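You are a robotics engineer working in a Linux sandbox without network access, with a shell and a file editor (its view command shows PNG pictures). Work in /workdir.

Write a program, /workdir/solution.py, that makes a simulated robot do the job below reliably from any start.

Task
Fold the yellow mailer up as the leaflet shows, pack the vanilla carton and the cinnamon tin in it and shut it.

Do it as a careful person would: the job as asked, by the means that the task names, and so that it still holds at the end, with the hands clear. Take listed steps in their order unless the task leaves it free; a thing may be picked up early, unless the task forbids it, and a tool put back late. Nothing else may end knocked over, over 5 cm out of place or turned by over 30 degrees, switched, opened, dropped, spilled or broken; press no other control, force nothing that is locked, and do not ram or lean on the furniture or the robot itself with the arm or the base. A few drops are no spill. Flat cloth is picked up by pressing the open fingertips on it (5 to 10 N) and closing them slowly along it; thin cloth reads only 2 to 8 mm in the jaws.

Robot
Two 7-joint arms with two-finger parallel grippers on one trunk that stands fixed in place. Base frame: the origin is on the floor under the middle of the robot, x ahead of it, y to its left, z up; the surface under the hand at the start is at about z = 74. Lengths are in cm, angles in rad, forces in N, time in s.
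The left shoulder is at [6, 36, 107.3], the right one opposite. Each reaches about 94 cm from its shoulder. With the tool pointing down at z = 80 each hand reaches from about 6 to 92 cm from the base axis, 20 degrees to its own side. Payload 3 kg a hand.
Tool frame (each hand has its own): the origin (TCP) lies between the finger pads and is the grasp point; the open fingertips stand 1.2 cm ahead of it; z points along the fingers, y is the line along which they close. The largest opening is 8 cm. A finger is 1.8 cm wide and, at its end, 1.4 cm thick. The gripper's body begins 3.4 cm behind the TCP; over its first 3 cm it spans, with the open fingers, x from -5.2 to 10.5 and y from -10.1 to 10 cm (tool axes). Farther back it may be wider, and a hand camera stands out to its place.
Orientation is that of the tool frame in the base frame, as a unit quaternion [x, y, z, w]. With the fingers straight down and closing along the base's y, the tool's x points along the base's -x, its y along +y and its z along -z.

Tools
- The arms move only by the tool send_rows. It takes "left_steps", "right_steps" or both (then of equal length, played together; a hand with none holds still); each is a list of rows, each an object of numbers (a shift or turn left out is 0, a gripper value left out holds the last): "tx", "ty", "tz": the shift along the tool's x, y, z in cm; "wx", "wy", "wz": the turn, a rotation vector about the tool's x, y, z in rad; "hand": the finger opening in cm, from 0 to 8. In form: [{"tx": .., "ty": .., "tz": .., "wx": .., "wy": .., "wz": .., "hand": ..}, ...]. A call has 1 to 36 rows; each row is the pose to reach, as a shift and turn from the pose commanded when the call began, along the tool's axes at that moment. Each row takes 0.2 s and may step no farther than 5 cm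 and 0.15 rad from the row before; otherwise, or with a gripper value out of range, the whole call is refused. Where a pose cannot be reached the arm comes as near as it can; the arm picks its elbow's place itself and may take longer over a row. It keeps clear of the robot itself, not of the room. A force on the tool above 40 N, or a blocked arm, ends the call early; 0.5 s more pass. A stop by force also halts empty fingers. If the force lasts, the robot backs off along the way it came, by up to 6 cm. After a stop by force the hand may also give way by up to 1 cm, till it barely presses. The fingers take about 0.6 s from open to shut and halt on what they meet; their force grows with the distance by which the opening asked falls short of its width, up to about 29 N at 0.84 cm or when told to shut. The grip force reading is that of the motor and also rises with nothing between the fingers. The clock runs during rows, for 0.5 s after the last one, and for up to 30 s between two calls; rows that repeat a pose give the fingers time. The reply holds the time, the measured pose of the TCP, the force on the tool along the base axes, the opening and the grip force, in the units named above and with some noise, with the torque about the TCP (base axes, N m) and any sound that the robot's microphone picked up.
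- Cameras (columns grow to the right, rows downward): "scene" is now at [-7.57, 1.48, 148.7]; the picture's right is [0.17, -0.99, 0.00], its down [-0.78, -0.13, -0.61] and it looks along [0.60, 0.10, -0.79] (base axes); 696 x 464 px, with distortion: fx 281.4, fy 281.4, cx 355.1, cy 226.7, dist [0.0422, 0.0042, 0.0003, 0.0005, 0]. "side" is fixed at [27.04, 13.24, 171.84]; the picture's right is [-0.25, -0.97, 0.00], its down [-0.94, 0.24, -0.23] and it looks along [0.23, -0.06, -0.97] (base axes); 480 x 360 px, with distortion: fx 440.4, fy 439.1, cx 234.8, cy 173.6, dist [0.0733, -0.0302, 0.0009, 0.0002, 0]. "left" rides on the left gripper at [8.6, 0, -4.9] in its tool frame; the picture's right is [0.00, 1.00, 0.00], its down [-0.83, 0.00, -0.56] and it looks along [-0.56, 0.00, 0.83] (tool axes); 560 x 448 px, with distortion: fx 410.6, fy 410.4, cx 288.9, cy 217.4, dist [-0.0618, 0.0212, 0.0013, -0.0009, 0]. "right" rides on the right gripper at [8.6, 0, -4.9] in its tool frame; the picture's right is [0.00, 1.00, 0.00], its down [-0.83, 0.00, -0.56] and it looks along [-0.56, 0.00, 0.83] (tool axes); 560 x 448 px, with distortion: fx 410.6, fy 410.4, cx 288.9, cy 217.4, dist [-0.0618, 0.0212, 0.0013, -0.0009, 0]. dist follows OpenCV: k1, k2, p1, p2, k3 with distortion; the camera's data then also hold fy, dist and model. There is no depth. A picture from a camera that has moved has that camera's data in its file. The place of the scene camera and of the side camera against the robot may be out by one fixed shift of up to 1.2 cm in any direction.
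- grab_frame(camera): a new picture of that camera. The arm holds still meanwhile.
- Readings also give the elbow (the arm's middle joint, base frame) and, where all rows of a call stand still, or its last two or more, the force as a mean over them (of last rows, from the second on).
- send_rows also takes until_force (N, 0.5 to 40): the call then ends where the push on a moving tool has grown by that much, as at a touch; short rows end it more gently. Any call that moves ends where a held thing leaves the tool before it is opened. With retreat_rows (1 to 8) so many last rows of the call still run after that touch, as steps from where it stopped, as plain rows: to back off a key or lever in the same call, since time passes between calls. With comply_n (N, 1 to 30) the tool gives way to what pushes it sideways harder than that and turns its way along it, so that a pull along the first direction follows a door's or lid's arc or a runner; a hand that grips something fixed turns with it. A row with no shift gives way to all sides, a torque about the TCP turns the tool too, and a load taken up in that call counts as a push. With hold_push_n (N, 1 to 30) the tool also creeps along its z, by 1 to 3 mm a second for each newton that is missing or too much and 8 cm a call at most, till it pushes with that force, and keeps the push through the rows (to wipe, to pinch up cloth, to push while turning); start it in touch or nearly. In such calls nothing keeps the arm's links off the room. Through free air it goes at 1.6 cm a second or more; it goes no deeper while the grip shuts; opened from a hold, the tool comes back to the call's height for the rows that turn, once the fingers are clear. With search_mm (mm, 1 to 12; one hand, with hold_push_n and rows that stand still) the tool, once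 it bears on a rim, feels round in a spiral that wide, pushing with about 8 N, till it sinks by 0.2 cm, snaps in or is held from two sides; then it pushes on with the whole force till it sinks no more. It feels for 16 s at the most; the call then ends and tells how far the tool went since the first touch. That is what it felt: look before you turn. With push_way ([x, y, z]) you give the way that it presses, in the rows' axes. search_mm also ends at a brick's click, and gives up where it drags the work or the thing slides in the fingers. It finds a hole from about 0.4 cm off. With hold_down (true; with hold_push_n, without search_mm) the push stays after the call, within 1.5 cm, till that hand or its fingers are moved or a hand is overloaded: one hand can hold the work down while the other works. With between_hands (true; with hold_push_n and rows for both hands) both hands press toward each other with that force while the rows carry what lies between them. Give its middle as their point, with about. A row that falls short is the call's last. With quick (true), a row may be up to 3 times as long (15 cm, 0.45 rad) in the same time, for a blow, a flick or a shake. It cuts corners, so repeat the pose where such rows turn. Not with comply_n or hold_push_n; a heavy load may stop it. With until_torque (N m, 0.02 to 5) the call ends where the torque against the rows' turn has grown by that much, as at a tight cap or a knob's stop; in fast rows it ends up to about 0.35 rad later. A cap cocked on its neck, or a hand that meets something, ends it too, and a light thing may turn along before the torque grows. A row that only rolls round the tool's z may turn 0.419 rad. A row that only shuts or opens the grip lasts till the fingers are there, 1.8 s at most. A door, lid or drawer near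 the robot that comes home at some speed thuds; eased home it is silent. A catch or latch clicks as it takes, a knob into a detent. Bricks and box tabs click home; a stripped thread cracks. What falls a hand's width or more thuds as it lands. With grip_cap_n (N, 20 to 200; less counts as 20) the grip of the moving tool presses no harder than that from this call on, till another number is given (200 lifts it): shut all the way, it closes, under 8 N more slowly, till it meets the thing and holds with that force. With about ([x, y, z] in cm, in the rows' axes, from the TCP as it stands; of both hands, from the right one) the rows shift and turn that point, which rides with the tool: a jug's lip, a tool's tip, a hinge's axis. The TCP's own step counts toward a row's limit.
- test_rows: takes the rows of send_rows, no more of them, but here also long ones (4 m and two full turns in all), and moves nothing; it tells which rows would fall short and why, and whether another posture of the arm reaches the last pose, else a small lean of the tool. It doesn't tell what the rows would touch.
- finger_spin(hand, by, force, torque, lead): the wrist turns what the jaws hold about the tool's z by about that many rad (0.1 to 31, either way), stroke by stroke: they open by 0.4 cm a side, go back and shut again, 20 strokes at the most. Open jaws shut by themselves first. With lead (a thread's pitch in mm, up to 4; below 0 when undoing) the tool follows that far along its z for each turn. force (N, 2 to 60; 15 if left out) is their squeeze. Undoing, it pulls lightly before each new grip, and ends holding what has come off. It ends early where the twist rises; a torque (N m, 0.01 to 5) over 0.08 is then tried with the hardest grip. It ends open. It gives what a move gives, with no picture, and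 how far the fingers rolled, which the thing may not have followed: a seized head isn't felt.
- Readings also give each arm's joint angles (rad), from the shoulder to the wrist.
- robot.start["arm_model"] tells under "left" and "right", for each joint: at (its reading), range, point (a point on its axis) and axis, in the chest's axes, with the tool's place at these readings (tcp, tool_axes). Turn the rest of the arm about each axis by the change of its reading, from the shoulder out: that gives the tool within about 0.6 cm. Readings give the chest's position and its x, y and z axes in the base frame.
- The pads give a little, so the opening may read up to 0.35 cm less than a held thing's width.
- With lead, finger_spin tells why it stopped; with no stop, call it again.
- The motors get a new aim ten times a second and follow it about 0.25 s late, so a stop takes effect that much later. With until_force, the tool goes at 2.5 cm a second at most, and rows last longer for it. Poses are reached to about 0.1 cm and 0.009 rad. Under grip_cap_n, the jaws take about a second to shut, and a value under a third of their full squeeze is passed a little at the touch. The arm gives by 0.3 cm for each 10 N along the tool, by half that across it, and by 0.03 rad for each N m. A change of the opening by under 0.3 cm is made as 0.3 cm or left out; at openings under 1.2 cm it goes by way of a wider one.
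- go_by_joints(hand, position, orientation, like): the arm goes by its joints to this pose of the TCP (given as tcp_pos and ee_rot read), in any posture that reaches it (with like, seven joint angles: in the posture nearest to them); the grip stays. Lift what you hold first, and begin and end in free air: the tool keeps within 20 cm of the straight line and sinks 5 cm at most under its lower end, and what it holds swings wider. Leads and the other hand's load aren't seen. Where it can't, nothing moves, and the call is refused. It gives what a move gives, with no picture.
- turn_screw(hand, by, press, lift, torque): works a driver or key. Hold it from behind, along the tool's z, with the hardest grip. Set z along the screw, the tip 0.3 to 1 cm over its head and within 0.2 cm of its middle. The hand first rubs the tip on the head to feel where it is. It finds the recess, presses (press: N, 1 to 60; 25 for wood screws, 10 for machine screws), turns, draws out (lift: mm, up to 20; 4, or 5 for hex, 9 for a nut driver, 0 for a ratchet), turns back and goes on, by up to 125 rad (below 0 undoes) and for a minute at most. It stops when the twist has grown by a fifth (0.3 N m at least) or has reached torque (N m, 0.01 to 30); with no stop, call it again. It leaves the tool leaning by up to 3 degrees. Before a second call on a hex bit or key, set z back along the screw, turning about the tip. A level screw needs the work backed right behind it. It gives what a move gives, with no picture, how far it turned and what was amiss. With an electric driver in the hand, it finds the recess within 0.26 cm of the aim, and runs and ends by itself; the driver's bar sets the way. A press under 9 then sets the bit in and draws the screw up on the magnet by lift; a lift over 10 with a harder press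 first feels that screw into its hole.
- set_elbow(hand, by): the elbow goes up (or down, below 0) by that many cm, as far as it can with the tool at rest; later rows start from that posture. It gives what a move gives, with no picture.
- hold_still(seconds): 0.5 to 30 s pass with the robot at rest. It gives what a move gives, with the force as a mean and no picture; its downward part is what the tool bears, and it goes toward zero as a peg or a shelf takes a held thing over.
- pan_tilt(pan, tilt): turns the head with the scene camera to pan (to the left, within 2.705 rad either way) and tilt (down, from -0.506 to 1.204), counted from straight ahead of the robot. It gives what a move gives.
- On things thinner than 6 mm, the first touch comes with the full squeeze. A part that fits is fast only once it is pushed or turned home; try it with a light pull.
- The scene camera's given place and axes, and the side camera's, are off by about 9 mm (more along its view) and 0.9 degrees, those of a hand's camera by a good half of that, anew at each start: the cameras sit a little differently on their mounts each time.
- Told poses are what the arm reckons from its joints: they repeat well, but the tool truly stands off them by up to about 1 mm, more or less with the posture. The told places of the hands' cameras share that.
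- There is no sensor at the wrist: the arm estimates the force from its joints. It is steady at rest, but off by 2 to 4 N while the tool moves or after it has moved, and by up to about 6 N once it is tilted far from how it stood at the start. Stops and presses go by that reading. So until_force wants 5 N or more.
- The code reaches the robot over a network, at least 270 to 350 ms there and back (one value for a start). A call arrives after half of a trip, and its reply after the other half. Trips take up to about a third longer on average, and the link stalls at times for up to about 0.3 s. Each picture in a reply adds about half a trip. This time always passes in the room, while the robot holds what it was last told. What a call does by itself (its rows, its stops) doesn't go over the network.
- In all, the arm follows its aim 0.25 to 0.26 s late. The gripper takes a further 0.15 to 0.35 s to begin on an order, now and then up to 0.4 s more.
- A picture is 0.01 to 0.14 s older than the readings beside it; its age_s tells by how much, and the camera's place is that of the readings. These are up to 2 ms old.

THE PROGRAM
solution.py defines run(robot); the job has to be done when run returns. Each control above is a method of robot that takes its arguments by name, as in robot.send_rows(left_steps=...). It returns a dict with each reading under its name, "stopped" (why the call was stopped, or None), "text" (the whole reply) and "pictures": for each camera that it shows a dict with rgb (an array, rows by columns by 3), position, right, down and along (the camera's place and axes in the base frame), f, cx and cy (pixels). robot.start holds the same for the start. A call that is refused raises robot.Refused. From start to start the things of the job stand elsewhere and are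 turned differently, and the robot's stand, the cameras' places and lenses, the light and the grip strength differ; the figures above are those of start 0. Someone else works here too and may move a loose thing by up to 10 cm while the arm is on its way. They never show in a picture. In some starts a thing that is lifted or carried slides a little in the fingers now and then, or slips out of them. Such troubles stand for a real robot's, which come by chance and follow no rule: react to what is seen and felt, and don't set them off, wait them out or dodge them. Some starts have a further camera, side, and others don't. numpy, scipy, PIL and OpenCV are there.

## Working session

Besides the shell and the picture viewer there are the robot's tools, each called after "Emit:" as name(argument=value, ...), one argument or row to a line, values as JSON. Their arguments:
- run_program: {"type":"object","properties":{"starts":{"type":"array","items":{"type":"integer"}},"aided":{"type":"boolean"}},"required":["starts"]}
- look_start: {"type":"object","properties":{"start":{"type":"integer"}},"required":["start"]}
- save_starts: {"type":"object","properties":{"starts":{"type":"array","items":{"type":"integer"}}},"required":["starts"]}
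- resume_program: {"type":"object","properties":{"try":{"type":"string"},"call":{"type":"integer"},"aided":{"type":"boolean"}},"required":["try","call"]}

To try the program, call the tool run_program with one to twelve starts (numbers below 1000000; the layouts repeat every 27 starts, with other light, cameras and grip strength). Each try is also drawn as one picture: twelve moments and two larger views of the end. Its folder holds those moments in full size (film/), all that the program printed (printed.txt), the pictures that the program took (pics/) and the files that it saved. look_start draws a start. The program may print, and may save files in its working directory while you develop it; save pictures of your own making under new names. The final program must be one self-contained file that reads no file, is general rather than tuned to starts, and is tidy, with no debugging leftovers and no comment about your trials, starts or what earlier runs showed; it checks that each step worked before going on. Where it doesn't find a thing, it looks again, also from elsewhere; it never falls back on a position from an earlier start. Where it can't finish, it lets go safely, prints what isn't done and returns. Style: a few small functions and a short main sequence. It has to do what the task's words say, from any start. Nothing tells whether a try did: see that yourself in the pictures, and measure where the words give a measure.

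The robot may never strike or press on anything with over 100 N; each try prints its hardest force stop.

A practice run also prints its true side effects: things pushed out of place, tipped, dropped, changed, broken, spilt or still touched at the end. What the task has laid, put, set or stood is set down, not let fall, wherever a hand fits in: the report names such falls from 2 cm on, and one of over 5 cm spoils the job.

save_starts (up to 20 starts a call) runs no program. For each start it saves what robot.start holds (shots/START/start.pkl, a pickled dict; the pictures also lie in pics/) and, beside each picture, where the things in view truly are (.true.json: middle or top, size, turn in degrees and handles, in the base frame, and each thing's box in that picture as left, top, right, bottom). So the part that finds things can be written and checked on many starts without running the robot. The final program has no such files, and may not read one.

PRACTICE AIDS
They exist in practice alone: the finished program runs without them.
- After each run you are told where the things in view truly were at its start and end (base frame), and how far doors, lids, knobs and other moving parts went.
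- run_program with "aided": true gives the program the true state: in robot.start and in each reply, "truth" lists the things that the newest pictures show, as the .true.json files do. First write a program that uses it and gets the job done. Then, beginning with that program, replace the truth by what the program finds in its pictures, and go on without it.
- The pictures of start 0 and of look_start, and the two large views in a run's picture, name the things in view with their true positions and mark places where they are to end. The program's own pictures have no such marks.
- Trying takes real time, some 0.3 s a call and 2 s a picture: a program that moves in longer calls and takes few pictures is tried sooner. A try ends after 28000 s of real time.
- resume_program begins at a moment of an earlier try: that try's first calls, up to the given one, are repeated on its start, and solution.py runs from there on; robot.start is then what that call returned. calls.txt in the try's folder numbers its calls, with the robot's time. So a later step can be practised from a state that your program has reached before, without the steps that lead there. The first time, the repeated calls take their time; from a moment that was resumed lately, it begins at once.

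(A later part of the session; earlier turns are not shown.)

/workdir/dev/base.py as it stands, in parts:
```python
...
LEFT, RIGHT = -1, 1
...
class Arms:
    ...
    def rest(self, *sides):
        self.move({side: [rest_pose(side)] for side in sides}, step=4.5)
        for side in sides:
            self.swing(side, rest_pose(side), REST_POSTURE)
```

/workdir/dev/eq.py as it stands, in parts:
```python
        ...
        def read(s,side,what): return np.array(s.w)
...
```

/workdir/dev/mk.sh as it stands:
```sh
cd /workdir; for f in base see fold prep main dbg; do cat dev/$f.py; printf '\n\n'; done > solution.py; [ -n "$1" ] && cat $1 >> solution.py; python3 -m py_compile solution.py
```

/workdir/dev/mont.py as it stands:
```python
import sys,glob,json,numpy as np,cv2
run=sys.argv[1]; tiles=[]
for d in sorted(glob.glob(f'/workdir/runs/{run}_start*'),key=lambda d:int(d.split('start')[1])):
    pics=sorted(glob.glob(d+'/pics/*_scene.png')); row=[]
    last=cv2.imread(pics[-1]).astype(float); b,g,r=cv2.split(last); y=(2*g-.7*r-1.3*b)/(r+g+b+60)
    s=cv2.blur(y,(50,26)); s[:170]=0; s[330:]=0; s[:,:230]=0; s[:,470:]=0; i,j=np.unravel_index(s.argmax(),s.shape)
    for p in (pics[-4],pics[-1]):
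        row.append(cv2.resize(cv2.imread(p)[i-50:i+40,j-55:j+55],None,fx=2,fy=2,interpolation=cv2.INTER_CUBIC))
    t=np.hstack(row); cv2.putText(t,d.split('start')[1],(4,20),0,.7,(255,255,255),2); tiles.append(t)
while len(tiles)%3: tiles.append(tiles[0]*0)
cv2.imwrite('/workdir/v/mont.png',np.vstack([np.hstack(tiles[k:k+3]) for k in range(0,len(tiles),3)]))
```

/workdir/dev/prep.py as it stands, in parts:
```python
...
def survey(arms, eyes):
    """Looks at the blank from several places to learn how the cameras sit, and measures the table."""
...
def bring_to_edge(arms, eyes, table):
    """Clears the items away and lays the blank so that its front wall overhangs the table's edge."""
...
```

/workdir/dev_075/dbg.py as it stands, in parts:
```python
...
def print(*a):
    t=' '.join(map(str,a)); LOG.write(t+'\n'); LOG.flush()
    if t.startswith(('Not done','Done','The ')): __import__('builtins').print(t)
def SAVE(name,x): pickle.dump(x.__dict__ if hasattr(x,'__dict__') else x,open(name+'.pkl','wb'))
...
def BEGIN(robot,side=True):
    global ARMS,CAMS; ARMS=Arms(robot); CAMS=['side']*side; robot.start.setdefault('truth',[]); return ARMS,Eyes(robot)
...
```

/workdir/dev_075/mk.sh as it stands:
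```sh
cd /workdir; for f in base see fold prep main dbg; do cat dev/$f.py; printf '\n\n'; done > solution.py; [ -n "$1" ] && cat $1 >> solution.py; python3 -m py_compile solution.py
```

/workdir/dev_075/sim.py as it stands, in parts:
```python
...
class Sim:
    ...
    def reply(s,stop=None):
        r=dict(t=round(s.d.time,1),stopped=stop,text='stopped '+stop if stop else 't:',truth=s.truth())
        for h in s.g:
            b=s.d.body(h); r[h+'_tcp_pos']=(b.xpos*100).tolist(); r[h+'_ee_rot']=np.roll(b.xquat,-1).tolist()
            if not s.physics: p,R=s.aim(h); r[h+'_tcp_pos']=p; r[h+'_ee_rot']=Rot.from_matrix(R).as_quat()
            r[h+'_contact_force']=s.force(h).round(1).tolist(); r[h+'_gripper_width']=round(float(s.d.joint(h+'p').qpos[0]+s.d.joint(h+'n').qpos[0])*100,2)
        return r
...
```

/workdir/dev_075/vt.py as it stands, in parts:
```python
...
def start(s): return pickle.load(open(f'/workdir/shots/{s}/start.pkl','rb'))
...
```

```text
truly, at the start (base frame, cm): yellow mailer middle [56.0, -10.7, 74.1], turned 97.0 degrees; vanilla carton middle [51.0, 18.1, 74.8], turned -111.0 degrees; yellow mailer inside top [55.6, -10.8, 74.3], turned 97.0 degrees; cinnamon tin middle [40.4, -31.4, 74.8], turned 118.0 degrees; yellow mailer left back ear middle [49.1, -22.5, 74.1], turned to 0.0 degrees (shut 90.0, open 0.0); yellow mailer left lid wing middle [40.7, -22.6, 74.1], turned to 0.0 degrees (shut 90.0, open 0.0); shredding drum middle [52.5, -44.5, 79.5], turned -90.0 degrees; yellow mailer left wall top middle [57.8, -25.7, 74.1], turned to 0.0 degrees (shut 90.0, open 0.0); yellow mailer left outer wall middle [57.4, -22.4, 74.1], turned to -0.0 degrees (shut 90.0, open 0.0); yellow mailer right inner wall middle [53.7, 7.4, 74.1],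 turned to 0.0 degrees (shut 90.0, open 0.0); yellow mailer left inner wall middle [58.2, -28.9, 74.1], turned to 0.0 degrees (shut 90.0, open 0.0); yellow mailer back wall middle [47.7, -11.8, 74.1], turned to -0.0 degrees (shut 90.0, open 0.0); yellow mailer lid middle [39.5, -12.8, 74.1], turned to -0.0 degrees (shut 90.0, open 0.0); yellow mailer right wall top middle [54.1, 4.2, 74.1], turned to 0.0 degrees (shut 90.0, open 0.0); yellow dish middle [42.0, -44.0, 76.1], turned -90.0 degrees; yellow mailer right outer wall middle [54.5, 1.0, 74.1], turned to -0.0 degrees (shut 90.0, open 0.0)
truly, at the end (base frame, cm): yellow mailer middle [56.0, -10.7, 74.2], turned 97.0 degrees; vanilla carton middle [66.6, 25.0, 74.8], turned -1.0 degrees; yellow mailer inside top [55.6, -10.8, 74.3], turned 97.0 degrees; cinnamon tin middle [40.4, -31.4, 74.8], turned 118.0 degrees; yellow mailer right front ear middle [62.8, 1.1, 74.2], turned to 0.0 degrees (shut 90.0, open 0.0); yellow mailer left lid wing middle [40.7, -22.6, 74.2], turned to 0.0 degrees (shut 90.0, open 0.0); yellow mailer right wall top middle [54.1, 4.2, 74.2], turned to -0.0 degrees (shut 90.0, open 0.0); yellow mailer right inner wall middle [53.7, 7.4, 74.2], turned to -0.0 degrees (shut 90.0, open 0.0); yellow mailer right outer wall middle [54.5, 1.0, 74.2], turned to 0.0 degrees (shut 90.0, open 0.0); yellow mailer tuck flap middle [31.8, -13.7, 74.2], turned to -0.0 degrees (shut 90.0, open 0.0); yellow mailer lid middle [39.5, -12.8, 74.2], turned to 0.0 degrees (shut 90.0, open 0.0); yellow mailer front wall middle [64.2, -9.7, 74.2], turned to 0.0 degrees (shut 90.0, open 0.0); yellow mailer left back ear middle [49.1, -22.5, 74.2], turned to 0.0 degrees (shut 90.0, open 0.0); yellow mailer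 right back ear middle [46.5, -1.0, 74.2], turned to 0.0 degrees (shut 90.0, open 0.0); yellow mailer back wall middle [47.7, -11.8, 74.1], turned to 0.0 degrees (shut 90.0, open 0.0); leaflet middle [86.1, -6.7, 87.3], turned -74.0 degrees
truly, parts that move: yellow mailer left back ear turns from 90 (shut) to 0 (open) degrees: 0 at the start, 0 to 0 on the way, 0 at the end; yellow mailer left lid wing turns from 90 (shut) to 0 (open) degrees: 0 at the start, 0 to 0 on the way, 0 at the end; yellow mailer left wall top turns from 90 (shut) to 0 (open) degrees: 0 at the start, 0 to 0 on the way, -0 at the end; yellow mailer left outer wall turns from 90 (shut) to 0 (open) degrees: -0 at the start, -0 to -0 on the way, 0 at the end; yellow mailer right inner wall turns from 90 (shut) to 0 (open) degrees: 0 at the start, 0 to 0 on the way, -0 at the end; yellow mailer left inner wall turns from 90 (shut) to 0 (open) degrees: 0 at the start, 0 to 0 on the way, -0 at the end; yellow mailer back wall turns from 90 (shut) to 0 (open) degrees: -0 at the start, -0 to -0 on the way, 0 at the end; yellow mailer lid turns from 90 (shut) to 0 (open) degrees: -0 at the start, -0 to -0 on the way, 0 at the end
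Not done: fold the mailer, pack the vanilla carton, pack the cinnamon tin, shut the mailer (a hand is blocked).

start 5409: the program ran to its end; ended at 754 s after 313 calls; force stops 0; side effects: none; picture: runs/079_start5409/film.png
truly, at the start (base frame, cm): yellow mailer middle [61.1, 11.3, 74.1], turned -173.0 degrees; vanilla carton middle [51.6, 28.9, 74.8], turned -103.0 degrees; yellow mailer inside top [61.1, 10.9, 74.3], turned -173.0 degrees; cinnamon tin middle [61.3, -25.1, 74.8], turned 1.0 degrees; yellow mailer tuck flap middle [64.1, -12.9, 74.1], turned to -0.0 degrees (shut 90.0, open 0.0); shredding drum middle [57.5, -44.5, 79.5], turned -90.0 degrees; grater housing middle [67.5, -44.0, 79.0], turned -90.0 degrees; yellow mailer right lid wing middle [53.4, -6.4, 74.1], turned to 0.0 degrees (shut 90.0, open 0.0); yellow mailer lid middle [63.2, -5.1, 74.1], turned to -0.0 degrees (shut 90.0, open 0.0); yellow mailer front wall middle [60.0, 19.5, 74.1], turned to 0.0 degrees (shut 90.0, open 0.0); yellow mailer right front ear middle [49.2, 18.1, 74.1], turned to -0.0 degrees (shut 90.0, open 0.0); yellow dish middle [47.0, -44.0, 76.1], turned -90.0 degrees; yellow mailer left lid wing middle [72.9, -3.9, 74.1], turned to 0.0 degrees (shut 90.0, open 0.0); yellow mailer left front ear middle [70.8, 20.8, 74.1], turned to -0.0 degrees (shut 90.0, open 0.0); hinge pin middle [60.7, 51.5, 74.8], turned -90.0 degrees; yellow mailer right outer wall middle [49.4, 9.8, 74.1], turned to -0.0 degrees (shut 90.0, open 0.0)
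truly, at the end (base frame, cm): yellow mailer middle [49.8, -0.5, 74.2], turned -88.0 degrees; vanilla carton middle [50.7, 2.7, 75.2], turned 2.0 degrees; yellow mailer inside top [50.2, -0.5, 74.3], turned -88.0 degrees; cinnamon tin middle [50.4, -3.6, 75.2], turned 1.0 degrees; shredding drum middle [57.5, -44.5, 79.5], turned -90.0 degrees; grater housing middle [67.5, -44.0, 79.0], turned -90.0 degrees; hinge pin middle [60.7, 51.5, 74.8], turned -90.0 degrees; yellow dish middle [47.0, -44.0, 76.1], turned -90.0 degrees; heat dial middle [70.5, 48.5, 74.8], turned -90.0 degrees; grater column middle [48.5, -56.0, 77.7], turned -90.0 degrees; drip tray middle [61.7, 61.0, 75.0], turned -90.0 degrees; grater base middle [63.5, -63.0, 76.0], turned -90.0 degrees; overflow ring middle [77.0, 58.5, 74.5], turned -90.0 degrees; cheddar chunk middle [48.5, -65.0, 76.1], turned -90.0 degrees; yellow mailer right wall top middle [50.1, -9.1, 80.0], turned to 94.9 degrees (shut 90.0, open 0.0); yellow mailer left wall top middle [49.6, 8.0, 80.1], turned to 89.8 degrees (shut 90.0, open 0.0)
truly, parts that move: yellow mailer tuck flap turns from 90 (shut) to 0 (open) degrees: -0 at the start, -0 to 115.8 on the way, 88.1 at the end; yellow mailer right lid wing turns from 90 (shut) to 0 (open) degrees: 0 at the start, 0 to 172 on the way, 101.8 at the end; yellow mailer lid turns from 90 (shut) to 0 (open) degrees: -0 at the start, -1 to 91.5 on the way, 91.5 at the end; yellow mailer front wall turns from 90 (shut) to 0 (open) degrees: 0 at the start, -12.5 to 91.1 on the way, 89.3 at the end; yellow mailer right front ear turns from 90 (shut) to 0 (open) degrees: -0 at the start, -0 to 163.3 on the way, 89.5 at the end; yellow mailer left lid wing turns from 90 (shut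) to 0 (open) degrees: 0 at the start, 0 to 172 on the way, 95.2 at the end; yellow mailer left front ear turns from 90 (shut) to 0 (open) degrees: -0 at the start, -1.5 to 163.9 on the way, 89.5 at the end; yellow mailer right outer wall turns from 90 (shut) to 0 (open) degrees: -0 at the start, -2.3 to 90.4 on the way, 89.6 at the end
Done: the mailer is folded, packed and shut.

start 5410: the program ran to its end; ended at 769 s after 325 calls; force stops 0; side effects: none; picture: runs/079_start5410/film.png
truly, at the start (base frame, cm): yellow mailer middle [62.3, 0.5, 74.1], turned -136.0 degrees; vanilla carton middle [56.1, 31.9, 74.8], turned -135.0 degrees; yellow mailer inside top [62.5, 0.2, 74.3], turned -136.0 degrees; cinnamon tin middle [54.5, -24.8, 74.8], turned -134.0 degrees; yellow mailer right lid wing middle [66.8, -18.3, 74.1], turned to 0.0 degrees (shut 90.0, open 0.0); yellow mailer right back ear middle [60.2, -13.0, 74.1], turned to 0.0 degrees (shut 90.0, open 0.0); shredding drum middle [62.5, -39.5, 79.5], turned -90.0 degrees; yellow mailer lid middle [73.8, -11.4, 74.1], turned to -0.0 degrees (shut 90.0, open 0.0); yellow mailer back wall middle [68.1, -5.5, 74.1], turned to -0.0 degrees (shut 90.0, open 0.0); grater housing middle [72.5, -39.0, 79.0], turned -90.0 degrees; yellow mailer tuck flap middle [79.3, -16.9, 74.1], turned to -0.0 degrees (shut 90.0, open 0.0); yellow mailer right outer wall middle [53.8, -7.8, 74.1], turned to -0.0 degrees (shut 90.0, open 0.0); yellow mailer right wall top middle [51.5, -10.1, 74.1], turned to 0.0 degrees (shut 90.0, open 0.0); yellow mailer right inner wall middle [49.2, -12.3, 74.1], turned to 0.0 degrees (shut 90.0, open 0.0); yellow mailer left front ear middle [64.3, 13.9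, 74.1], turned to -0.0 degrees (shut 90.0, open 0.0); yellow mailer left lid wing middle [80.9, -4.5, 74.1], turned to 0.0 degrees (shut 90.0, open 0.0)
truly, at the end (base frame, cm): yellow mailer middle [54.3, 4.6, 74.1], turned -85.0 degrees; vanilla carton middle [55.0, 7.6, 75.1], turned -175.0 degrees; yellow mailer inside top [54.7, 4.6, 74.3], turned -85.0 degrees; cinnamon tin middle [55.1, 1.3, 75.1], turned -174.0 degrees; shredding drum middle [62.5, -39.5, 79.5], turned -90.0 degrees; grater housing middle [72.5, -39.0, 79.0], turned -90.0 degrees; yellow dish middle [52.0, -39.0, 76.1], turned -90.0 degrees; grater column middle [53.5, -51.0, 77.7], turned -90.0 degrees; hinge pin middle [65.7, 56.5, 74.8], turned -90.0 degrees; cheddar chunk middle [53.5, -60.0, 76.1], turned -90.0 degrees; grater base middle [68.5, -58.0, 76.0], turned -90.0 degrees; heat dial middle [75.5, 53.5, 74.8], turned -90.0 degrees; yellow mailer left wall top middle [53.5, 13.0, 80.0], turned to 91.6 degrees (shut 90.0, open 0.0); yellow mailer left back ear middle [56.5, 13.3, 76.9], turned to 89.5 degrees (shut 90.0, open 0.0); yellow mailer left outer wall middle [53.5, 13.4, 77.1], turned to 89.5 degrees (shut 90.0, open 0.0); yellow mailer left inner wall middle [53.5, 12.7, 77.1], turned to 87.7 degrees (shut 90.0, open 0.0)
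truly, parts that move: yellow mailer right lid wing turns from 90 (shut) to 0 (open) degrees: 0 at the start, -3.1 to 172 on the way, 101.6 at the end; yellow mailer right back ear turns from 90 (shut) to 0 (open) degrees: 0 at the start, 0 to 150.3 on the way, 89.5 at the end; yellow mailer lid turns from 90 (shut) to 0 (open) degrees: -0 at the start, -1.4 to 91.5 on the way, 91.5 at the end; yellow mailer back wall turns from 90 (shut) to 0 (open) degrees: -0 at the start, -0 to 137.7 on the way, 91 at the end; yellow mailer tuck flap turns from 90 (shut) to 0 (open) degrees: -0 at the start, -0 to 114.8 on the way, 88.1 at the end; yellow mailer right outer wall turns from 90 (shut) to 0 (open) degrees: -0 at the start, -2.5 to 90.4 on the way, 89.6 at the end; yellow mailer right wall top turns from 90 (shut) to 0 (open) degrees: 0 at the start, 0 to 99 on the way, 94.9 at the end; yellow mailer right inner wall turns from 90 (shut) to 0 (open) degrees: 0 at the start, 0 to 109.6 on the way, 85.4 at the end
Done: the mailer is folded, packed and shut.

start 5412: the program ran to its end; ended at 703 s after 293 calls; force stops 0; side effects: none; picture: runs/079_start5412/film.png
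truly, at the start (base frame, cm): yellow mailer middle [58.1, -1.9, 74.1], turned -82.0 degrees; vanilla carton middle [59.1, 27.3, 74.8], turned -146.0 degrees; yellow mailer inside top [58.5, -1.9, 74.3], turned -82.0 degrees; cinnamon tin middle [58.7, -29.8, 74.8], turned -165.0 degrees; yellow mailer right inner wall middle [60.5, -20.1, 74.1], turned to 0.0 degrees (shut 90.0, open 0.0); yellow mailer right wall top middle [60.0, -16.9, 74.1], turned to 0.0 degrees (shut 90.0, open 0.0); yellow mailer right outer wall middle [59.6, -13.6, 74.1], turned to -0.0 degrees (shut 90.0, open 0.0); shredding drum middle [62.5, -49.5, 79.5], turned -90.0 degrees; yellow mailer right front ear middle [51.3, -13.8, 74.1], turned to -0.0 degrees (shut 90.0, open 0.0); yellow mailer right back ear middle [67.6, -11.6, 74.1], turned to 0.0 degrees (shut 90.0, open 0.0); yellow mailer left inner wall middle [55.7, 16.2, 74.1], turned to 0.0 degrees (shut 90.0, open 0.0); grater housing middle [72.5, -49.0, 79.0], turned -90.0 degrees; yellow mailer left wall top middle [56.1, 13.0, 74.1], turned to 0.0 degrees (shut 90.0, open 0.0); yellow dish middle [52.0, -49.0, 76.1], turned -90.0 degrees; yellow mailer left outer wall middle [56.5, 9.8, 74.1], turned to -0.0 degrees (shut 90.0, open 0.0); yellow mailer left front ear middle [48.5, 7.8, 74.1], turned to -0.0 degrees (shut 90.0, open 0.0)
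truly, at the end (base frame, cm): yellow mailer middle [54.8, -2.0, 74.1], turned -89.0 degrees; vanilla carton middle [55.7, 1.2, 75.1], turned -179.0 degrees; yellow mailer inside top [55.2, -2.0, 74.3], turned -89.0 degrees; cinnamon tin middle [55.4, -5.1, 75.1], turned -179.0 degrees; shredding drum middle [62.5, -49.5, 79.5], turned -90.0 degrees; hinge pin middle [65.7, 46.5, 74.8], turned -90.0 degrees; grater housing middle [72.5, -49.0, 79.0], turned -90.0 degrees; yellow dish middle [52.0, -49.0, 76.1], turned -90.0 degrees; heat dial middle [75.5, 43.5, 74.8], turned -90.0 degrees; drip tray middle [66.7, 56.0, 75.0], turned -90.0 degrees; grater column middle [53.5, -61.0, 77.7], turned -90.0 degrees; overflow ring middle [82.0, 53.5, 74.5], turned -90.0 degrees; yellow mailer right wall top middle [54.9, -10.5, 80.0], turned to 93.7 degrees (shut 90.0, open 0.0); yellow mailer right outer wall middle [54.9, -10.8, 77.1], turned to 89.5 degrees (shut 90.0, open 0.0); yellow mailer right back ear middle [57.9, -10.4, 76.9], turned to 89.5 degrees (shut 90.0, open 0.0); yellow mailer right inner wall middle [54.9, -10.1, 77.1], turned to 85.6 degrees (shut 90.0, open 0.0)
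truly, parts that move: yellow mailer right inner wall turns from 90 (shut) to 0 (open) degrees: 0 at the start, 0 to 109.2 on the way, 85.6 at the end; yellow mailer right wall top turns from 90 (shut) to 0 (open) degrees: 0 at the start, 0 to 99 on the way, 93.7 at the end; yellow mailer right outer wall turns from 90 (shut) to 0 (open) degrees: -0 at the start, -2.5 to 90.4 on the way, 89.5 at the end; yellow mailer right front ear turns from 90 (shut) to 0 (open) degrees: -0 at the start, -0 to 163.3 on the way, 89.5 at the end; yellow mailer right back ear turns from 90 (shut) to 0 (open) degrees: 0 at the start, 0 to 152.7 on the way, 89.5 at the end; yellow mailer left inner wall turns from 90 (shut) to 0 (open) degrees: 0 at the start, 0 to 108.7 on the way, 87.2 at the end; yellow mailer left wall top turns from 90 (shut) to 0 (open) degrees: 0 at the start, 0 to 99.4 on the way, 92.1 at the end; yellow mailer left outer wall turns from 90 (shut) to 0 (open) degrees: -0 at the start, -2.7 to 90.4 on the way, 89.5 at the end
Done: the mailer is folded, packed and shut.

start 5414: the program ran to its end; ended at 832 s after 342 calls; force stops 0; side effects: none; picture: runs/079_start5414/film.png
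truly, at the start (base frame, cm): yellow mailer middle [45.3, -0.6, 74.1], turned -59.0 degrees; vanilla carton middle [63.4, 26.1, 74.8], turned -138.0 degrees; yellow mailer inside top [45.7, -0.4, 74.3], turned -59.0 degrees; cinnamon tin middle [65.6, -22.0, 74.8], turned 110.0 degrees; yellow mailer left lid wing middle [54.5, 16.4, 74.1], turned to 0.0 degrees (shut 90.0, open 0.0); yellow mailer left back ear middle [46.8, 12.9, 74.1], turned to 0.0 degrees (shut 90.0, open 0.0); yellow mailer left inner wall middle [36.0, 15.1, 74.1], turned to 0.0 degrees (shut 90.0, open 0.0); yellow mailer right front ear middle [43.8, -14.1, 74.1], turned to -0.0 degrees (shut 90.0, open 0.0); yellow mailer left wall top middle [37.6, 12.3, 74.1], turned to 0.0 degrees (shut 90.0, open 0.0); yellow mailer right inner wall middle [54.7, -16.3, 74.1], turned to 0.0 degrees (shut 90.0, open 0.0); yellow mailer right wall top middle [53.1, -13.6, 74.1], turned to 0.0 degrees (shut 90.0, open 0.0); yellow mailer left outer wall middle [39.3, 9.5, 74.1], turned to -0.0 degrees (shut 90.0, open 0.0); yellow mailer right outer wall middle [51.4, -10.7, 74.1], turned to -0.0 degrees (shut 90.0, open 0.0); yellow mailer lid middle [59.6, 7.9, 74.1], turned to -0.0 degrees (shut 90.0, open 0.0); yellow mailer back wall middle [52.5, 3.7, 74.1], turned to -0.0 degrees (shut 90.0, open 0.0); yellow mailer tuck flap middle [66.3, 11.9, 74.1], turned to -0.0 degrees (shut 90.0, open 0.0)
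truly, at the end (base frame, cm): yellow mailer middle [49.7, -1.9, 74.1], turned -89.0 degrees; vanilla carton middle [50.6, 1.1, 75.1], turned -179.0 degrees; yellow mailer inside top [50.1, -1.9, 74.3], turned -89.0 degrees; cinnamon tin middle [49.6, -5.2, 75.1], turned 2.0 degrees; grater housing middle [62.5, -49.0, 79.0], turned -90.0 degrees; shredding drum middle [52.5, -49.5, 79.5], turned -90.0 degrees; heat dial middle [65.5, 43.5, 74.8], turned -90.0 degrees; hinge pin middle [55.7, 46.5, 74.8], turned -90.0 degrees; drip tray middle [56.7, 56.0, 75.0], turned -90.0 degrees; overflow ring middle [72.0, 53.5, 74.5], turned -90.0 degrees; yellow dish middle [42.0, -49.0, 76.1], turned -90.0 degrees; grater column middle [43.5, -61.0, 77.7], turned -90.0 degrees; yellow mailer right wall top middle [49.9, -10.4, 80.0], turned to 93.7 degrees (shut 90.0, open 0.0); grater base middle [58.5, -68.0, 76.0], turned -90.0 degrees; yellow mailer right back ear middle [52.9, -10.3, 76.9], turned to 89.5 degrees (shut 90.0, open 0.0); yellow mailer right outer wall middle [49.9, -10.7, 77.1], turned to 89.6 degrees (shut 90.0, open 0.0)
truly, parts that move: yellow mailer left lid wing turns from 90 (shut) to 0 (open) degrees: 0 at the start, 0 to 172 on the way, 95.2 at the end; yellow mailer left back ear turns from 90 (shut) to 0 (open) degrees: 0 at the start, -0.5 to 156.2 on the way, 89.5 at the end; yellow mailer left inner wall turns from 90 (shut) to 0 (open) degrees: 0 at the start, 0 to 108.9 on the way, 87.3 at the end; yellow mailer right front ear turns from 90 (shut) to 0 (open) degrees: -0 at the start, -0 to 163.2 on the way, 89.5 at the end; yellow mailer left wall top turns from 90 (shut) to 0 (open) degrees: 0 at the start, 0 to 99.4 on the way,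 92 at the end; yellow mailer right inner wall turns from 90 (shut) to 0 (open) degrees: 0 at the start, 0 to 110 on the way, 85.6 at the end; yellow mailer right wall top turns from 90 (shut) to 0 (open) degrees: 0 at the start, 0 to 98.7 on the way, 93.7 at the end; yellow mailer left outer wall turns from 90 (shut) to 0 (open) degrees: -0 at the start, -2.1 to 90.4 on the way, 89.5 at the end
Done: the mailer is folded, packed and shut.

start 5417: the program ran to its end; ended at 697 s after 276 calls; force stops 0; side effects: none; picture: runs/079_start5417/film.png
truly, at the start (base frame, cm): yellow mailer middle [52.0, 3.0, 74.1], turned -115.0 degrees; vanilla carton middle [67.7, 26.2, 74.8], turned 8.0 degrees; yellow mailer inside top [52.4, 2.8, 74.3], turned -115.0 degrees; cinnamon tin middle [69.2, -25.2, 74.8], turned -102.0 degrees; yellow mailer left inner wall middle [59.9, 19.5, 74.1], turned to 0.0 degrees (shut 90.0, open 0.0); yellow mailer left wall top middle [58.5, 16.6, 74.1], turned to 0.0 degrees (shut 90.0, open 0.0); hinge pin middle [60.7, 51.5, 74.8], turned -90.0 degrees; heat dial middle [70.5, 48.5, 74.8], turned -90.0 degrees; yellow mailer left outer wall middle [57.1, 13.6, 74.1], turned to -0.0 degrees (shut 90.0, open 0.0); yellow mailer left front ear middle [49.2, 16.3, 74.1], turned to -0.0 degrees (shut 90.0, open 0.0); yellow mailer right lid wing middle [62.7, -13.1, 74.1], turned to 0.0 degrees (shut 90.0, open 0.0); shredding drum middle [57.5, -44.5, 79.5], turned -90.0 degrees; yellow mailer right back ear middle [54.7, -10.4, 74.1], turned to 0.0 degrees (shut 90.0, open 0.0); grater housing middle [67.5, -44.0, 79.0], turned -90.0 degrees; yellow mailer left back ear middle [64.1, 9.3, 74.1], turned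 to 0.0 degrees (shut 90.0, open 0.0); yellow mailer right inner wall middle [44.1, -13.6, 74.1], turned to 0.0 degrees (shut 90.0, open 0.0)
truly, at the end (base frame, cm): yellow mailer middle [49.9, -0.6, 74.2], turned -88.0 degrees; vanilla carton middle [50.7, 2.6, 75.2], turned 3.0 degrees; yellow mailer inside top [50.3, -0.6, 74.3], turned -88.0 degrees; cinnamon tin middle [50.5, -3.6, 75.2], turned -177.0 degrees; shredding drum middle [57.5, -44.5, 79.5], turned -90.0 degrees; grater housing middle [67.5, -44.0, 79.0], turned -90.0 degrees; hinge pin middle [60.7, 51.5, 74.8], turned -90.0 degrees; yellow dish middle [47.0, -44.0, 76.1], turned -90.0 degrees; heat dial middle [70.5, 48.5, 74.8], turned -90.0 degrees; grater column middle [48.5, -56.0, 77.7], turned -90.0 degrees; drip tray middle [61.7, 61.0, 75.0], turned -90.0 degrees; grater base middle [63.5, -63.0, 76.0], turned -90.0 degrees; overflow ring middle [77.0, 58.5, 74.5], turned -90.0 degrees; cheddar chunk middle [48.5, -65.0, 76.1], turned -90.0 degrees; yellow mailer right wall top middle [50.1, -9.1, 80.0], turned to 94.9 degrees (shut 90.0, open 0.0); yellow mailer right back ear middle [53.1, -9.0, 76.9], turned to 89.5 degrees (shut 90.0, open 0.0)
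truly, parts that move: yellow mailer left inner wall turns from 90 (shut) to 0 (open) degrees: 0 at the start, 0 to 109.3 on the way, 87.4 at the end; yellow mailer left wall top turns from 90 (shut) to 0 (open) degrees: 0 at the start, 0 to 99.3 on the way, 91.9 at the end; yellow mailer left outer wall turns from 90 (shut) to 0 (open) degrees: -0 at the start, -2.8 to 90.4 on the way, 89.5 at the end; yellow mailer left front ear turns from 90 (shut) to 0 (open) degrees: -0 at the start, -1.4 to 163.8 on the way, 89.5 at the end; yellow mailer right lid wing turns from 90 (shut) to 0 (open) degrees: 0 at the start, 0 to 172 on the way, 95.6 at the end; yellow mailer right back ear turns from 90 (shut) to 0 (open) degrees: 0 at the start, 0 to 149.7 on the way, 89.5 at the end; yellow mailer left back ear turns from 90 (shut) to 0 (open) degrees: 0 at the start, -0.2 to 153.1 on the way, 89.5 at the end; yellow mailer right inner wall turns from 90 (shut) to 0 (open) degrees: 0 at the start, 0 to 109.8 on the way, 85.4 at the end
Done: the mailer is folded, packed and shut.
```

```bash
cd /workdir; tail -12 runs/079_start5406/calls.txt; ls runs/079_start5406/film runs/079_start5406/pics | tr '\n' ' '; cat dev/kin.py; cat dev/k4.py
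```

```text
55 108.8 s go_by_joints
56 109.1 s grab_frame
57 109.9 s grab_frame
58 110.6 s grab_frame
59 114.1 s send_rows
60 119.5 s send_rows
61 121.3 s send_rows
62 123.2 s send_rows
63 126.2 s send_rows
64 134.2 s send_rows
65 136.3 s send_rows
66 144.3 s send_rows
runs/079_start5406/film: 00_0s.png 01_11s.png 02_30s.png 03_44s.png 04_57s.png 05_65s.png 06_77s.png 07_89s.png 08_109s.png 09_111s.png 10_134s.png 11_144s.png  runs/079_start5406/pics: 000_left.json 000_left.png 000_right.json 000_right.png 000_scene.json 000_scene.png 000_side.json 000_side.png 005_scene.json 005_scene.png 007_left.json 007_left.png 010_left.json 010_left.png 012_left.json 012_left.png 023_right.json 023_right.png 025_right.json 025_right.png 028_right.json 028_right.png 037_scene.json 037_scene.png 039_right.json 039_right.png 043_scene.json 043_scene.png 045_left.json 045_left.png 048_left.json 048_left.png 051_scene.json 051_scene.png 052_scene.json 052_scene.png 054_left.json 054_left.png 057_left.json 057_left.png 070_scene.json 070_scene.png 071_scene.json 071_scene.png 072_scene.json 072_scene.png import numpy as np, pickle
from scipy.spatial.transform import Rotation as Rot
MODEL=pickle.load(open('/workdir/shots/0/start.pkl','rb'))['arm_model']; CH=np.array([0,0,107.3])
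def rod(a,t):
    K=np.array([[0,-a[2],a[1]],[a[2],0,-a[0]],[-a[1],a[0],0]]); return np.eye(3)+np.sin(t)*K+(1-np.cos(t))*K@K
def fk(h,q):
    m=MODEL[h]; R=np.eye(3); t=CH.copy(); pts=[]; ax=[]
    for i in range(7):
        a=np.array(m['axis'][i]); a=a/np.linalg.norm(a); p=np.array(m['point'][i])
        pts.append(R@p+t); ax.append(R@a)
        Q=rod(a,q[i]-m['at'][i]); t=t+R@(p-Q@p); R=R@Q
    return R@np.array(m['tcp'])+t, R@np.array(m['tool_axes']).T, np.array(pts), np.array(ax)
HOME=np.array([0.1,0.1,0.1,2.1,0,0.9,0.3])
def ik(h,p,R,q=None,pull=0.0,it=200):
    q=np.array(HOME if q is None else q,float); lo,hi=np.array(MODEL[h]['range']).T
    for k in range(it):
        t,Q,pts,ax=fk(h,q); e=np.r_[(p-t)/30,Rot.from_matrix(R@Q.T).as_rotvec()]
        J=np.vstack([np.cross(ax,t-pts).T/30,ax.T]); Ji=J.T@np.linalg.inv(J@J.T+1e-3*np.eye(6))
        dq=Ji@e
        if pull and k<it-30:
            mid=(lo+hi)/2; g=-((q-mid)/(hi-lo)*2)**3; dq+=(np.eye(7)-Ji@J)@g*pull
        elif np.linalg.norm(e)<1e-4: break
        q=np.clip(q+dq*min(1,0.3/np.abs(dq).max()),lo,hi)
    return q,np.linalg.norm(e),np.min(np.minimum(q-lo,hi-q))
exec(open('/workdir/dev/kd.py').read())
class E:
    def __init__(s): s.seen={}; s.errors={}
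    def look(s,*a): return None
for st in map(int,sys.argv[1:]):
    T=truth(st); table=table_of(st); S=K(table); arms=Arms(S); eyes=E(); m=T['yellow mailer']; W={'b':Frame.flat(*m['centre'][:2],74,m['yaw'])}; log=[]
    P={it:Frame.flat(*T[it.name]['centre'][:2],74,T[it.name]['yaw']-90) for it in (TIN,CARTON)}
    def find_item(arms,eyes,table,item,k=None):
        o=eyes.seen.setdefault(item,P[item].origin); look_from(arms,eyes,item.side,o,0,25); return Frame(o,P[item].axes)
    where_is=lambda a,e,t,i:e.seen.setdefault(i,P[i].origin); find_blank=lambda e:W['b']; refine=lambda v,f,m:(f,1); holds=lambda a,i:True
    if 'O' not in dir(): O=dict(stow=stow,slide=slide_blank,pick=pick)
    def pick(a,i,f,l=0): O['pick'](a,i,f,l); x=(wrap(f.yaw-P[i].yaw,)%180,l); log.append('(%d,%d)'%x if abs(x[0]-90)<89 or l else ''); return True
    def stow(a,e,t,i,p): O['stow'](a,e,t,i,p); P[i]=Frame.flat(0,0,0,-90); log.append('%s%s%s'%(i.name[0],(e.seen[i]-stowing_place(t,i))[:2].round().astype(int),S.rep() or ''))
    def slide_blank(a,e,t,p): O['slide'](a,e,t,p); c,q=choose_corners(t,p); W['b']=q[-1]; log.append('S%d/%d%s'%(len(q),len(p),S.rep() or ''))
    with contextlib.redirect_stdout(io.StringIO()):
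        arms.rest(LEFT,RIGHT); S.rep()
        try: bring_to_edge(arms,eyes,table)
        except GiveUp as e: log.append(str(e))
    print(st,table.front,table.left,round(m['yaw']),*filter(None,log),flush=True)
```

View /workdir/runs/079_start5406/film.png

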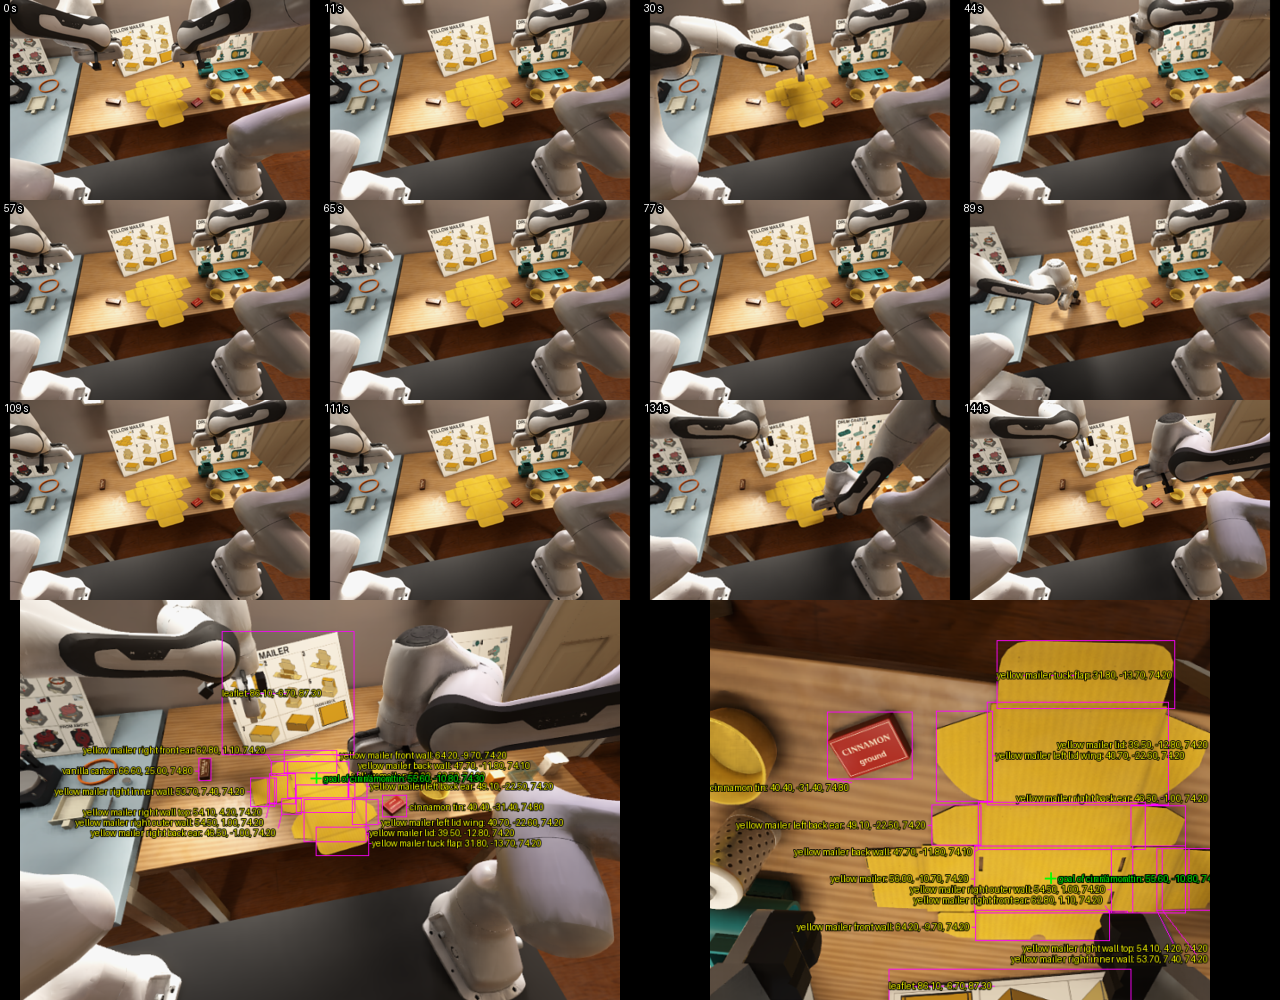

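```bash
cd /workdir; grep -h -A1 'slide' runs/075_start114/log.txt | cut -c1-140; cat > dev/x7.py <<'E'
def run(robot):
    arms,eyes=BEGIN(robot,'side' in robot.start['pictures'])
    send=arms._send
    def logged(ways,o):
        r=send(ways,o)
        if r: print(arms.reply['text'][:420].replace('\n',' | ')); print(arms.read(RIGHT,'tcp_pos'),arms.read(RIGHT,'elbow'),arms.read(RIGHT,'joint angles'),arms.read(RIGHT,'contact_force'),'to',{k:v[-1][0].round(1) for k,v in ways.items()})
        return r
    arms._send=logged
    arms.rest(LEFT,RIGHT); table=survey(arms,eyes); SAVE('table', table); SAVE('errors', eyes.errors); SAVE('level', arms.level)
    try: bring_to_edge(arms,eyes,table); DBG('there')
    except GiveUp as e: print('Not done',e)
E
sh dev/mk.sh dev/x7.py
```

```text
   slide {1: (-1, 'wing', (0, 1, 0)), -1: (1, 'front', (1, 0, 0))} 33
   still [0.01 0.03] -0.0 0.78
--
   slide {1: (1, 'wing', (1, 0, 0)), -1: (-1, 'front', (0, -1, 0))} 22
   still [ 0.05 -0.01] -0.2 0.79
--
   slide {-1: (-1, 'rear', (1, 0, 0)), 1: (1, 'front', (1, 0, 0))} 4
   still [0.05 0.  ] -0.3 0.77
```

Emit:
run_program(
  starts=[5406],
  aided=true,
)

```text
start 5406: the program ran to its end; ended at 125 s after 64 calls; force stops 0; side effects: none; picture: runs/080_start5406/film.png
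truly, at the start (base frame, cm): yellow mailer middle [56.0, -10.7, 74.1], turned 97.0 degrees; vanilla carton middle [51.0, 18.1, 74.8], turned -111.0 degrees; yellow mailer inside top [55.6, -10.8, 74.3], turned 97.0 degrees; cinnamon tin middle [40.4, -31.4, 74.8], turned 118.0 degrees; yellow mailer left back ear middle [49.1, -22.5, 74.1], turned to 0.0 degrees (shut 90.0, open 0.0); yellow mailer left lid wing middle [40.7, -22.6, 74.1], turned to 0.0 degrees (shut 90.0, open 0.0); shredding drum middle [52.5, -44.5, 79.5], turned -90.0 degrees; yellow mailer left wall top middle [57.8, -25.7, 74.1], turned to 0.0 degrees (shut 90.0, open 0.0); yellow mailer left outer wall middle [57.4, -22.4, 74.1], turned to -0.0 degrees (shut 90.0, open 0.0); yellow mailer right inner wall middle [53.7, 7.4, 74.1], turned to 0.0 degrees (shut 90.0, open 0.0); yellow mailer left inner wall middle [58.2, -28.9, 74.1], turned to 0.0 degrees (shut 90.0, open 0.0); yellow mailer back wall middle [47.7, -11.8, 74.1], turned to -0.0 degrees (shut 90.0, open 0.0); yellow mailer lid middle [39.5, -12.8, 74.1], turned to -0.0 degrees (shut 90.0, open 0.0); yellow mailer right wall top middle [54.1, 4.2, 74.1], turned to 0.0 degrees (shut 90.0, open 0.0); yellow dish middle [42.0, -44.0, 76.1], turned -90.0 degrees; yellow mailer right outer wall middle [54.5, 1.0, 74.1], turned to -0.0 degrees (shut 90.0, open 0.0)
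truly, at the end (base frame, cm): yellow mailer middle [56.0, -10.7, 74.2], turned 97.0 degrees; vanilla carton middle [66.7, 25.0, 74.8], turned 0.0 degrees; yellow mailer inside top [55.6, -10.8, 74.3], turned 97.0 degrees; cinnamon tin middle [40.4, -31.4, 74.8], turned 118.0 degrees; yellow mailer right front ear middle [62.8, 1.1, 74.2], turned to 0.0 degrees (shut 90.0, open 0.0); yellow mailer left lid wing middle [40.7, -22.5, 74.1], turned to 0.0 degrees (shut 90.0, open 0.0); yellow mailer right wall top middle [54.1, 4.2, 74.2], turned to -0.0 degrees (shut 90.0, open 0.0); yellow mailer right inner wall middle [53.7, 7.4, 74.2], turned to -0.0 degrees (shut 90.0, open 0.0); yellow mailer right outer wall middle [54.5, 1.0, 74.2], turned to 0.0 degrees (shut 90.0, open 0.0); yellow mailer tuck flap middle [31.8, -13.7, 74.1], turned to -0.0 degrees (shut 90.0, open 0.0); yellow mailer lid middle [39.5, -12.8, 74.1], turned to 0.0 degrees (shut 90.0, open 0.0); yellow mailer front wall middle [64.2, -9.7, 74.2], turned to 0.0 degrees (shut 90.0, open 0.0); yellow mailer left back ear middle [49.1, -22.5, 74.2], turned to 0.0 degrees (shut 90.0, open 0.0); yellow mailer right back ear middle [46.5, -1.0, 74.2], turned to 0.0 degrees (shut 90.0, open 0.0); yellow mailer back wall middle [47.7, -11.8, 74.1], turned to -0.0 degrees (shut 90.0, open 0.0); yellow mailer right lid wing middle [38.3, -3.0, 74.1], turned to 0.0 degrees (shut 90.0, open 0.0)
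truly, parts that move: yellow mailer left back ear turns from 90 (shut) to 0 (open) degrees: 0 at the start, 0 to 0 on the way, 0 at the end; yellow mailer left lid wing turns from 90 (shut) to 0 (open) degrees: 0 at the start, 0 to 0 on the way, 0 at the end; yellow mailer left wall top turns from 90 (shut) to 0 (open) degrees: 0 at the start, 0 to 0 on the way, -0 at the end; yellow mailer left outer wall turns from 90 (shut) to 0 (open) degrees: -0 at the start, -0 to -0 on the way, 0 at the end; yellow mailer right inner wall turns from 90 (shut) to 0 (open) degrees: 0 at the start, 0 to 0 on the way, -0 at the end; yellow mailer left inner wall turns from 90 (shut) to 0 (open) degrees: 0 at the start, 0 to 0 on the way, -0 at the end; yellow mailer back wall turns from 90 (shut) to 0 (open) degrees: -0 at the start, -0 to -0 on the way, -0 at the end; yellow mailer lid turns from 90 (shut) to 0 (open) degrees: -0 at the start, -0 to -0 on the way, 0 at the end
Not done a hand is blocked
```

```bash
cd /workdir; grep -v '^   item\|^touch\|^  !' runs/080_start5406/log.txt | cut -c1-440 | head -24; cp dev/final_v1.py solution.py
```

```text
calibration 0.86
   blank share 0.95
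76 blank err 0.01 -0.11 yaw -0.2  L 0,-1,-1 8.0 R -1,-1,-1 7.94 
   pick vanilla carton 158.0 0 2.89
   blank share 0.95
109 blank err 0.03 -0.09 yaw -0.2  L 0,0,0 8.0 R 1,-2,0 7.94  [vanilla 66.7 25.0 74.8 y0 t0]
   slide {1: (-1, 'wing', (0, 1, 0)), -1: (1, 'front', (1, 0, 0))} 33
t: 122.9 | left_tcp_pos: [62.01, 5.95, 81.15] | left_ee_rot: [0.66, 0.751, -0.001, 0.001] | left_contact_force: [1.4, -0.3, -1.1] | left_ft_torque: [0.02, 0.23, -0.06] | left_gripper_width: 0.0 | left_gripper_force: 28.0 | left_joint angles: [-0.456, 1.133, 1.119, 1.787, -1.187, 1.072, -0.309] | left_elbow: [36.29, 42.6, 117.4] | right_tcp_pos: [33.29, -23.46, 81.03] | right_ee_rot: [-0.063, 0.998, 0.001, -0.008] | right_contact_force: 
[ 33.29 -23.46  81.03] [ 15.38 -36.61 138.6 ] [-1.077  0.098  1.337  2.983 -0.545  0.176  0.672] [ 0.5  0.4 -1.7] to {1: array([ 33.5, -23.5,  76. ]), -1: array([62. ,  5.7, 76. ])}
t: 124.5 | left_tcp_pos: [61.95, 5.77, 81.02] | left_ee_rot: [0.66, 0.751, -0.001, 0.001] | left_contact_force: [1.7, 0.8, -0.7] | left_ft_torque: [-0.06, 0.29, 0.07] | left_gripper_width: 0.0 | left_gripper_force: 28.1 | left_joint angles: [-0.45, 1.134, 1.117, 1.785, -1.187, 1.068, -0.309] | left_elbow: [36.38, 42.5, 117.41] | right_tcp_pos: [33.35, -23.47, 80.96] | right_ee_rot: [-0.065, 0.998, 0.0, -0.005] | right_contact_force: [2.
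[ 33.35 -23.47  80.96] [ 14.99 -35.06 138.73] [-0.962  0.061  1.269  2.995 -0.384  0.148  0.559] [ 2.6 -1.  -2. ] to {1: array([ 33.5, -23.5,  76. ]), -1: array([62. ,  5.7, 76. ])}
Not done a hand is blocked
```

```bash
cd /workdir; grep '^  !' runs/080_start5406/log.txt | cut -c1-420; grep -h 'body' runs/0[5-7]*/log.txt | cut -c1-330 | head -5; cat dev/kd.py
```

```text
  ! 122.9 [[-0.456, 1.133, 1.119, 1.787, -1.187, 1.072, -0.309], [-1.077, 0.098, 1.337, 2.983, -0.545, 0.176, 0.672]] ["stopped in row 4 (right hand): the arm was blocked (arm near the robot's body); the commanded pose is now the measured one"]
  ! 124.5 [[-0.45, 1.134, 1.117, 1.785, -1.187, 1.068, -0.309], [-0.962, 0.061, 1.269, 2.995, -0.384, 0.148, 0.559]] ["stopped in row 2 (right hand): the arm was blocked (arm near the robot's body); the commanded pose is now the measured one"]
  ! 123.9 ["stopped in row 3 (right hand): the arm was blocked (arm near the robot's body); the commanded pose is now the measured one"]
  ! 231.1 [[-1.431, -0.405, 2.452, 2.674, -1.958, 0.232, 1.492], [-0.63, 1.079, 1.148, 2.527, -1.602, 0.935, -1.37]] ["left hand out of reach, approached as far as the arm can: row 8 (row 8: the arm would meet the robot's body; short by 0.3 cm and 0"]
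"""Kinematic dry run with mocked vision: IK margins and clearances to the room."""
import sys,io,os,contextlib,json,glob,pickle; sys.path.insert(0,'/workdir/dev')
import sim,kin,numpy as np
for f in ('base','see','fold','prep','main'):
    if os.path.exists(f'/workdir/dev/{f}.py'): exec(open(f'/workdir/dev/{f}.py').read())
PTS=[]
for n,V in sim.HAND.items():
    V=np.array(V,float); PTS+=[a+(b-a)*t for i,a in enumerate(V) for b in V[:i] for t in (0,.25,.5,.75,1)] if n!='wrist' else [(4.5*np.cos(a),4.5*np.sin(a),z) for a in np.arange(8)*np.pi/4 for z in range(-12,-30,-3)]
PTS=np.unique(np.round(np.array(PTS+[(0,0,1.2)],float)),axis=0)
def room(front,L):
    d=np.array([front+19,L-86.2,74])
    B={'drum':((0,0),5.6,5.6,11),'grater':((10,.5),6.7,8,10.1),'dish':((-10.5,.5),8.5,8.5,4.3),'column':((-9,-11.5),3,3,7.5),'gbase':((6,-18.5),12,22,4),'leaf2':((30,-18.5),8,40,27),'tray':((4.2,105.5),12,9,2)}
    return {k:(d+[c[0]-a/2,c[1]-b/2,0],d+[c[0]+a/2,c[1]+b/2,h]) for k,(c,a,b,h) in B.items()}
class K(sim.Sim):
    def __init__(s,table):
        s.physics=False; s.table=table; s.room=room(table.front,table.left); s.near={}; super().__init__()
    def reach(s,h,p,R,like=None):
        super().reach(h,p,R,like); P=PTS@R.T+p
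        for k,(lo,hi) in s.room.items():
            d=np.maximum(lo-P,P-hi); d=(np.linalg.norm(d.clip(0),axis=1)+d.max(1).clip(None,0)).min()
            if d<1: s.near[k]=min(s.near.get(k,9),round(float(d),1))
        Q=P[(P[:,2]<102)&(s.table.back(P[:,1])<s.table.front+49)]
        if len(Q):
            d=(s.table.back(Q[:,1])+1+(Q[:,2]-74)/4-Q[:,0]).min()
            if d<1: s.near['leaflet']=min(s.near.get('leaflet',9),round(float(d),1))
        o='left' if h=='right' else 'right'; q,Q=s.aim(o)
        if np.linalg.norm(q-p)<30:
            d=np.linalg.norm(P[::3,None]-(PTS[::3]@Q.T+q)[None],axis=2).min()
            if d<2: s.near['hands']=min(s.near.get('hands',9),round(float(d),1))
    def rep(s,lim=0.1):
        o={k:v for k,v in s.margin.items() if 'UN' in k or v[0]<lim}; o.update(s.near); s.margin={}; s.near={}; return o
def truth(s):
    T={}
    for f in glob.glob(f'/workdir/shots/{s}/pics/*.true.json'):
        j=json.load(open(f)); j=j if isinstance(j,list) else j['things']
        for t in j: T[t['name']]=t
    return T
def table_of(s):
    TB=pickle.load(open('/workdir/dev/tables.pkl','rb')); CAL=pickle.load(open('/workdir/dev/cal.pkl','rb')); n=[k for k in CAL if k%27==s]
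    if n: t=Table(View(pickle.load(open(f'/workdir/runs/047_start{n[0]}/looks.pkl','rb'))['scene'],CAL[n[0]][0]['scene']))
    else: t=Table(View(pickle.load(open(f'/workdir/shots/{s}/start.pkl','rb'))['pictures']['scene'],np.zeros(6)))
    f,L=TB[s]; t.backs=(t.backs+f-t.front).clip(f+36); t.ys=t.ys+L-t.left; t.front,t.left,t.right=f,L,L-81; return t
def DBG(*a,**k): pass
SHOT=SAVE=DBG
```

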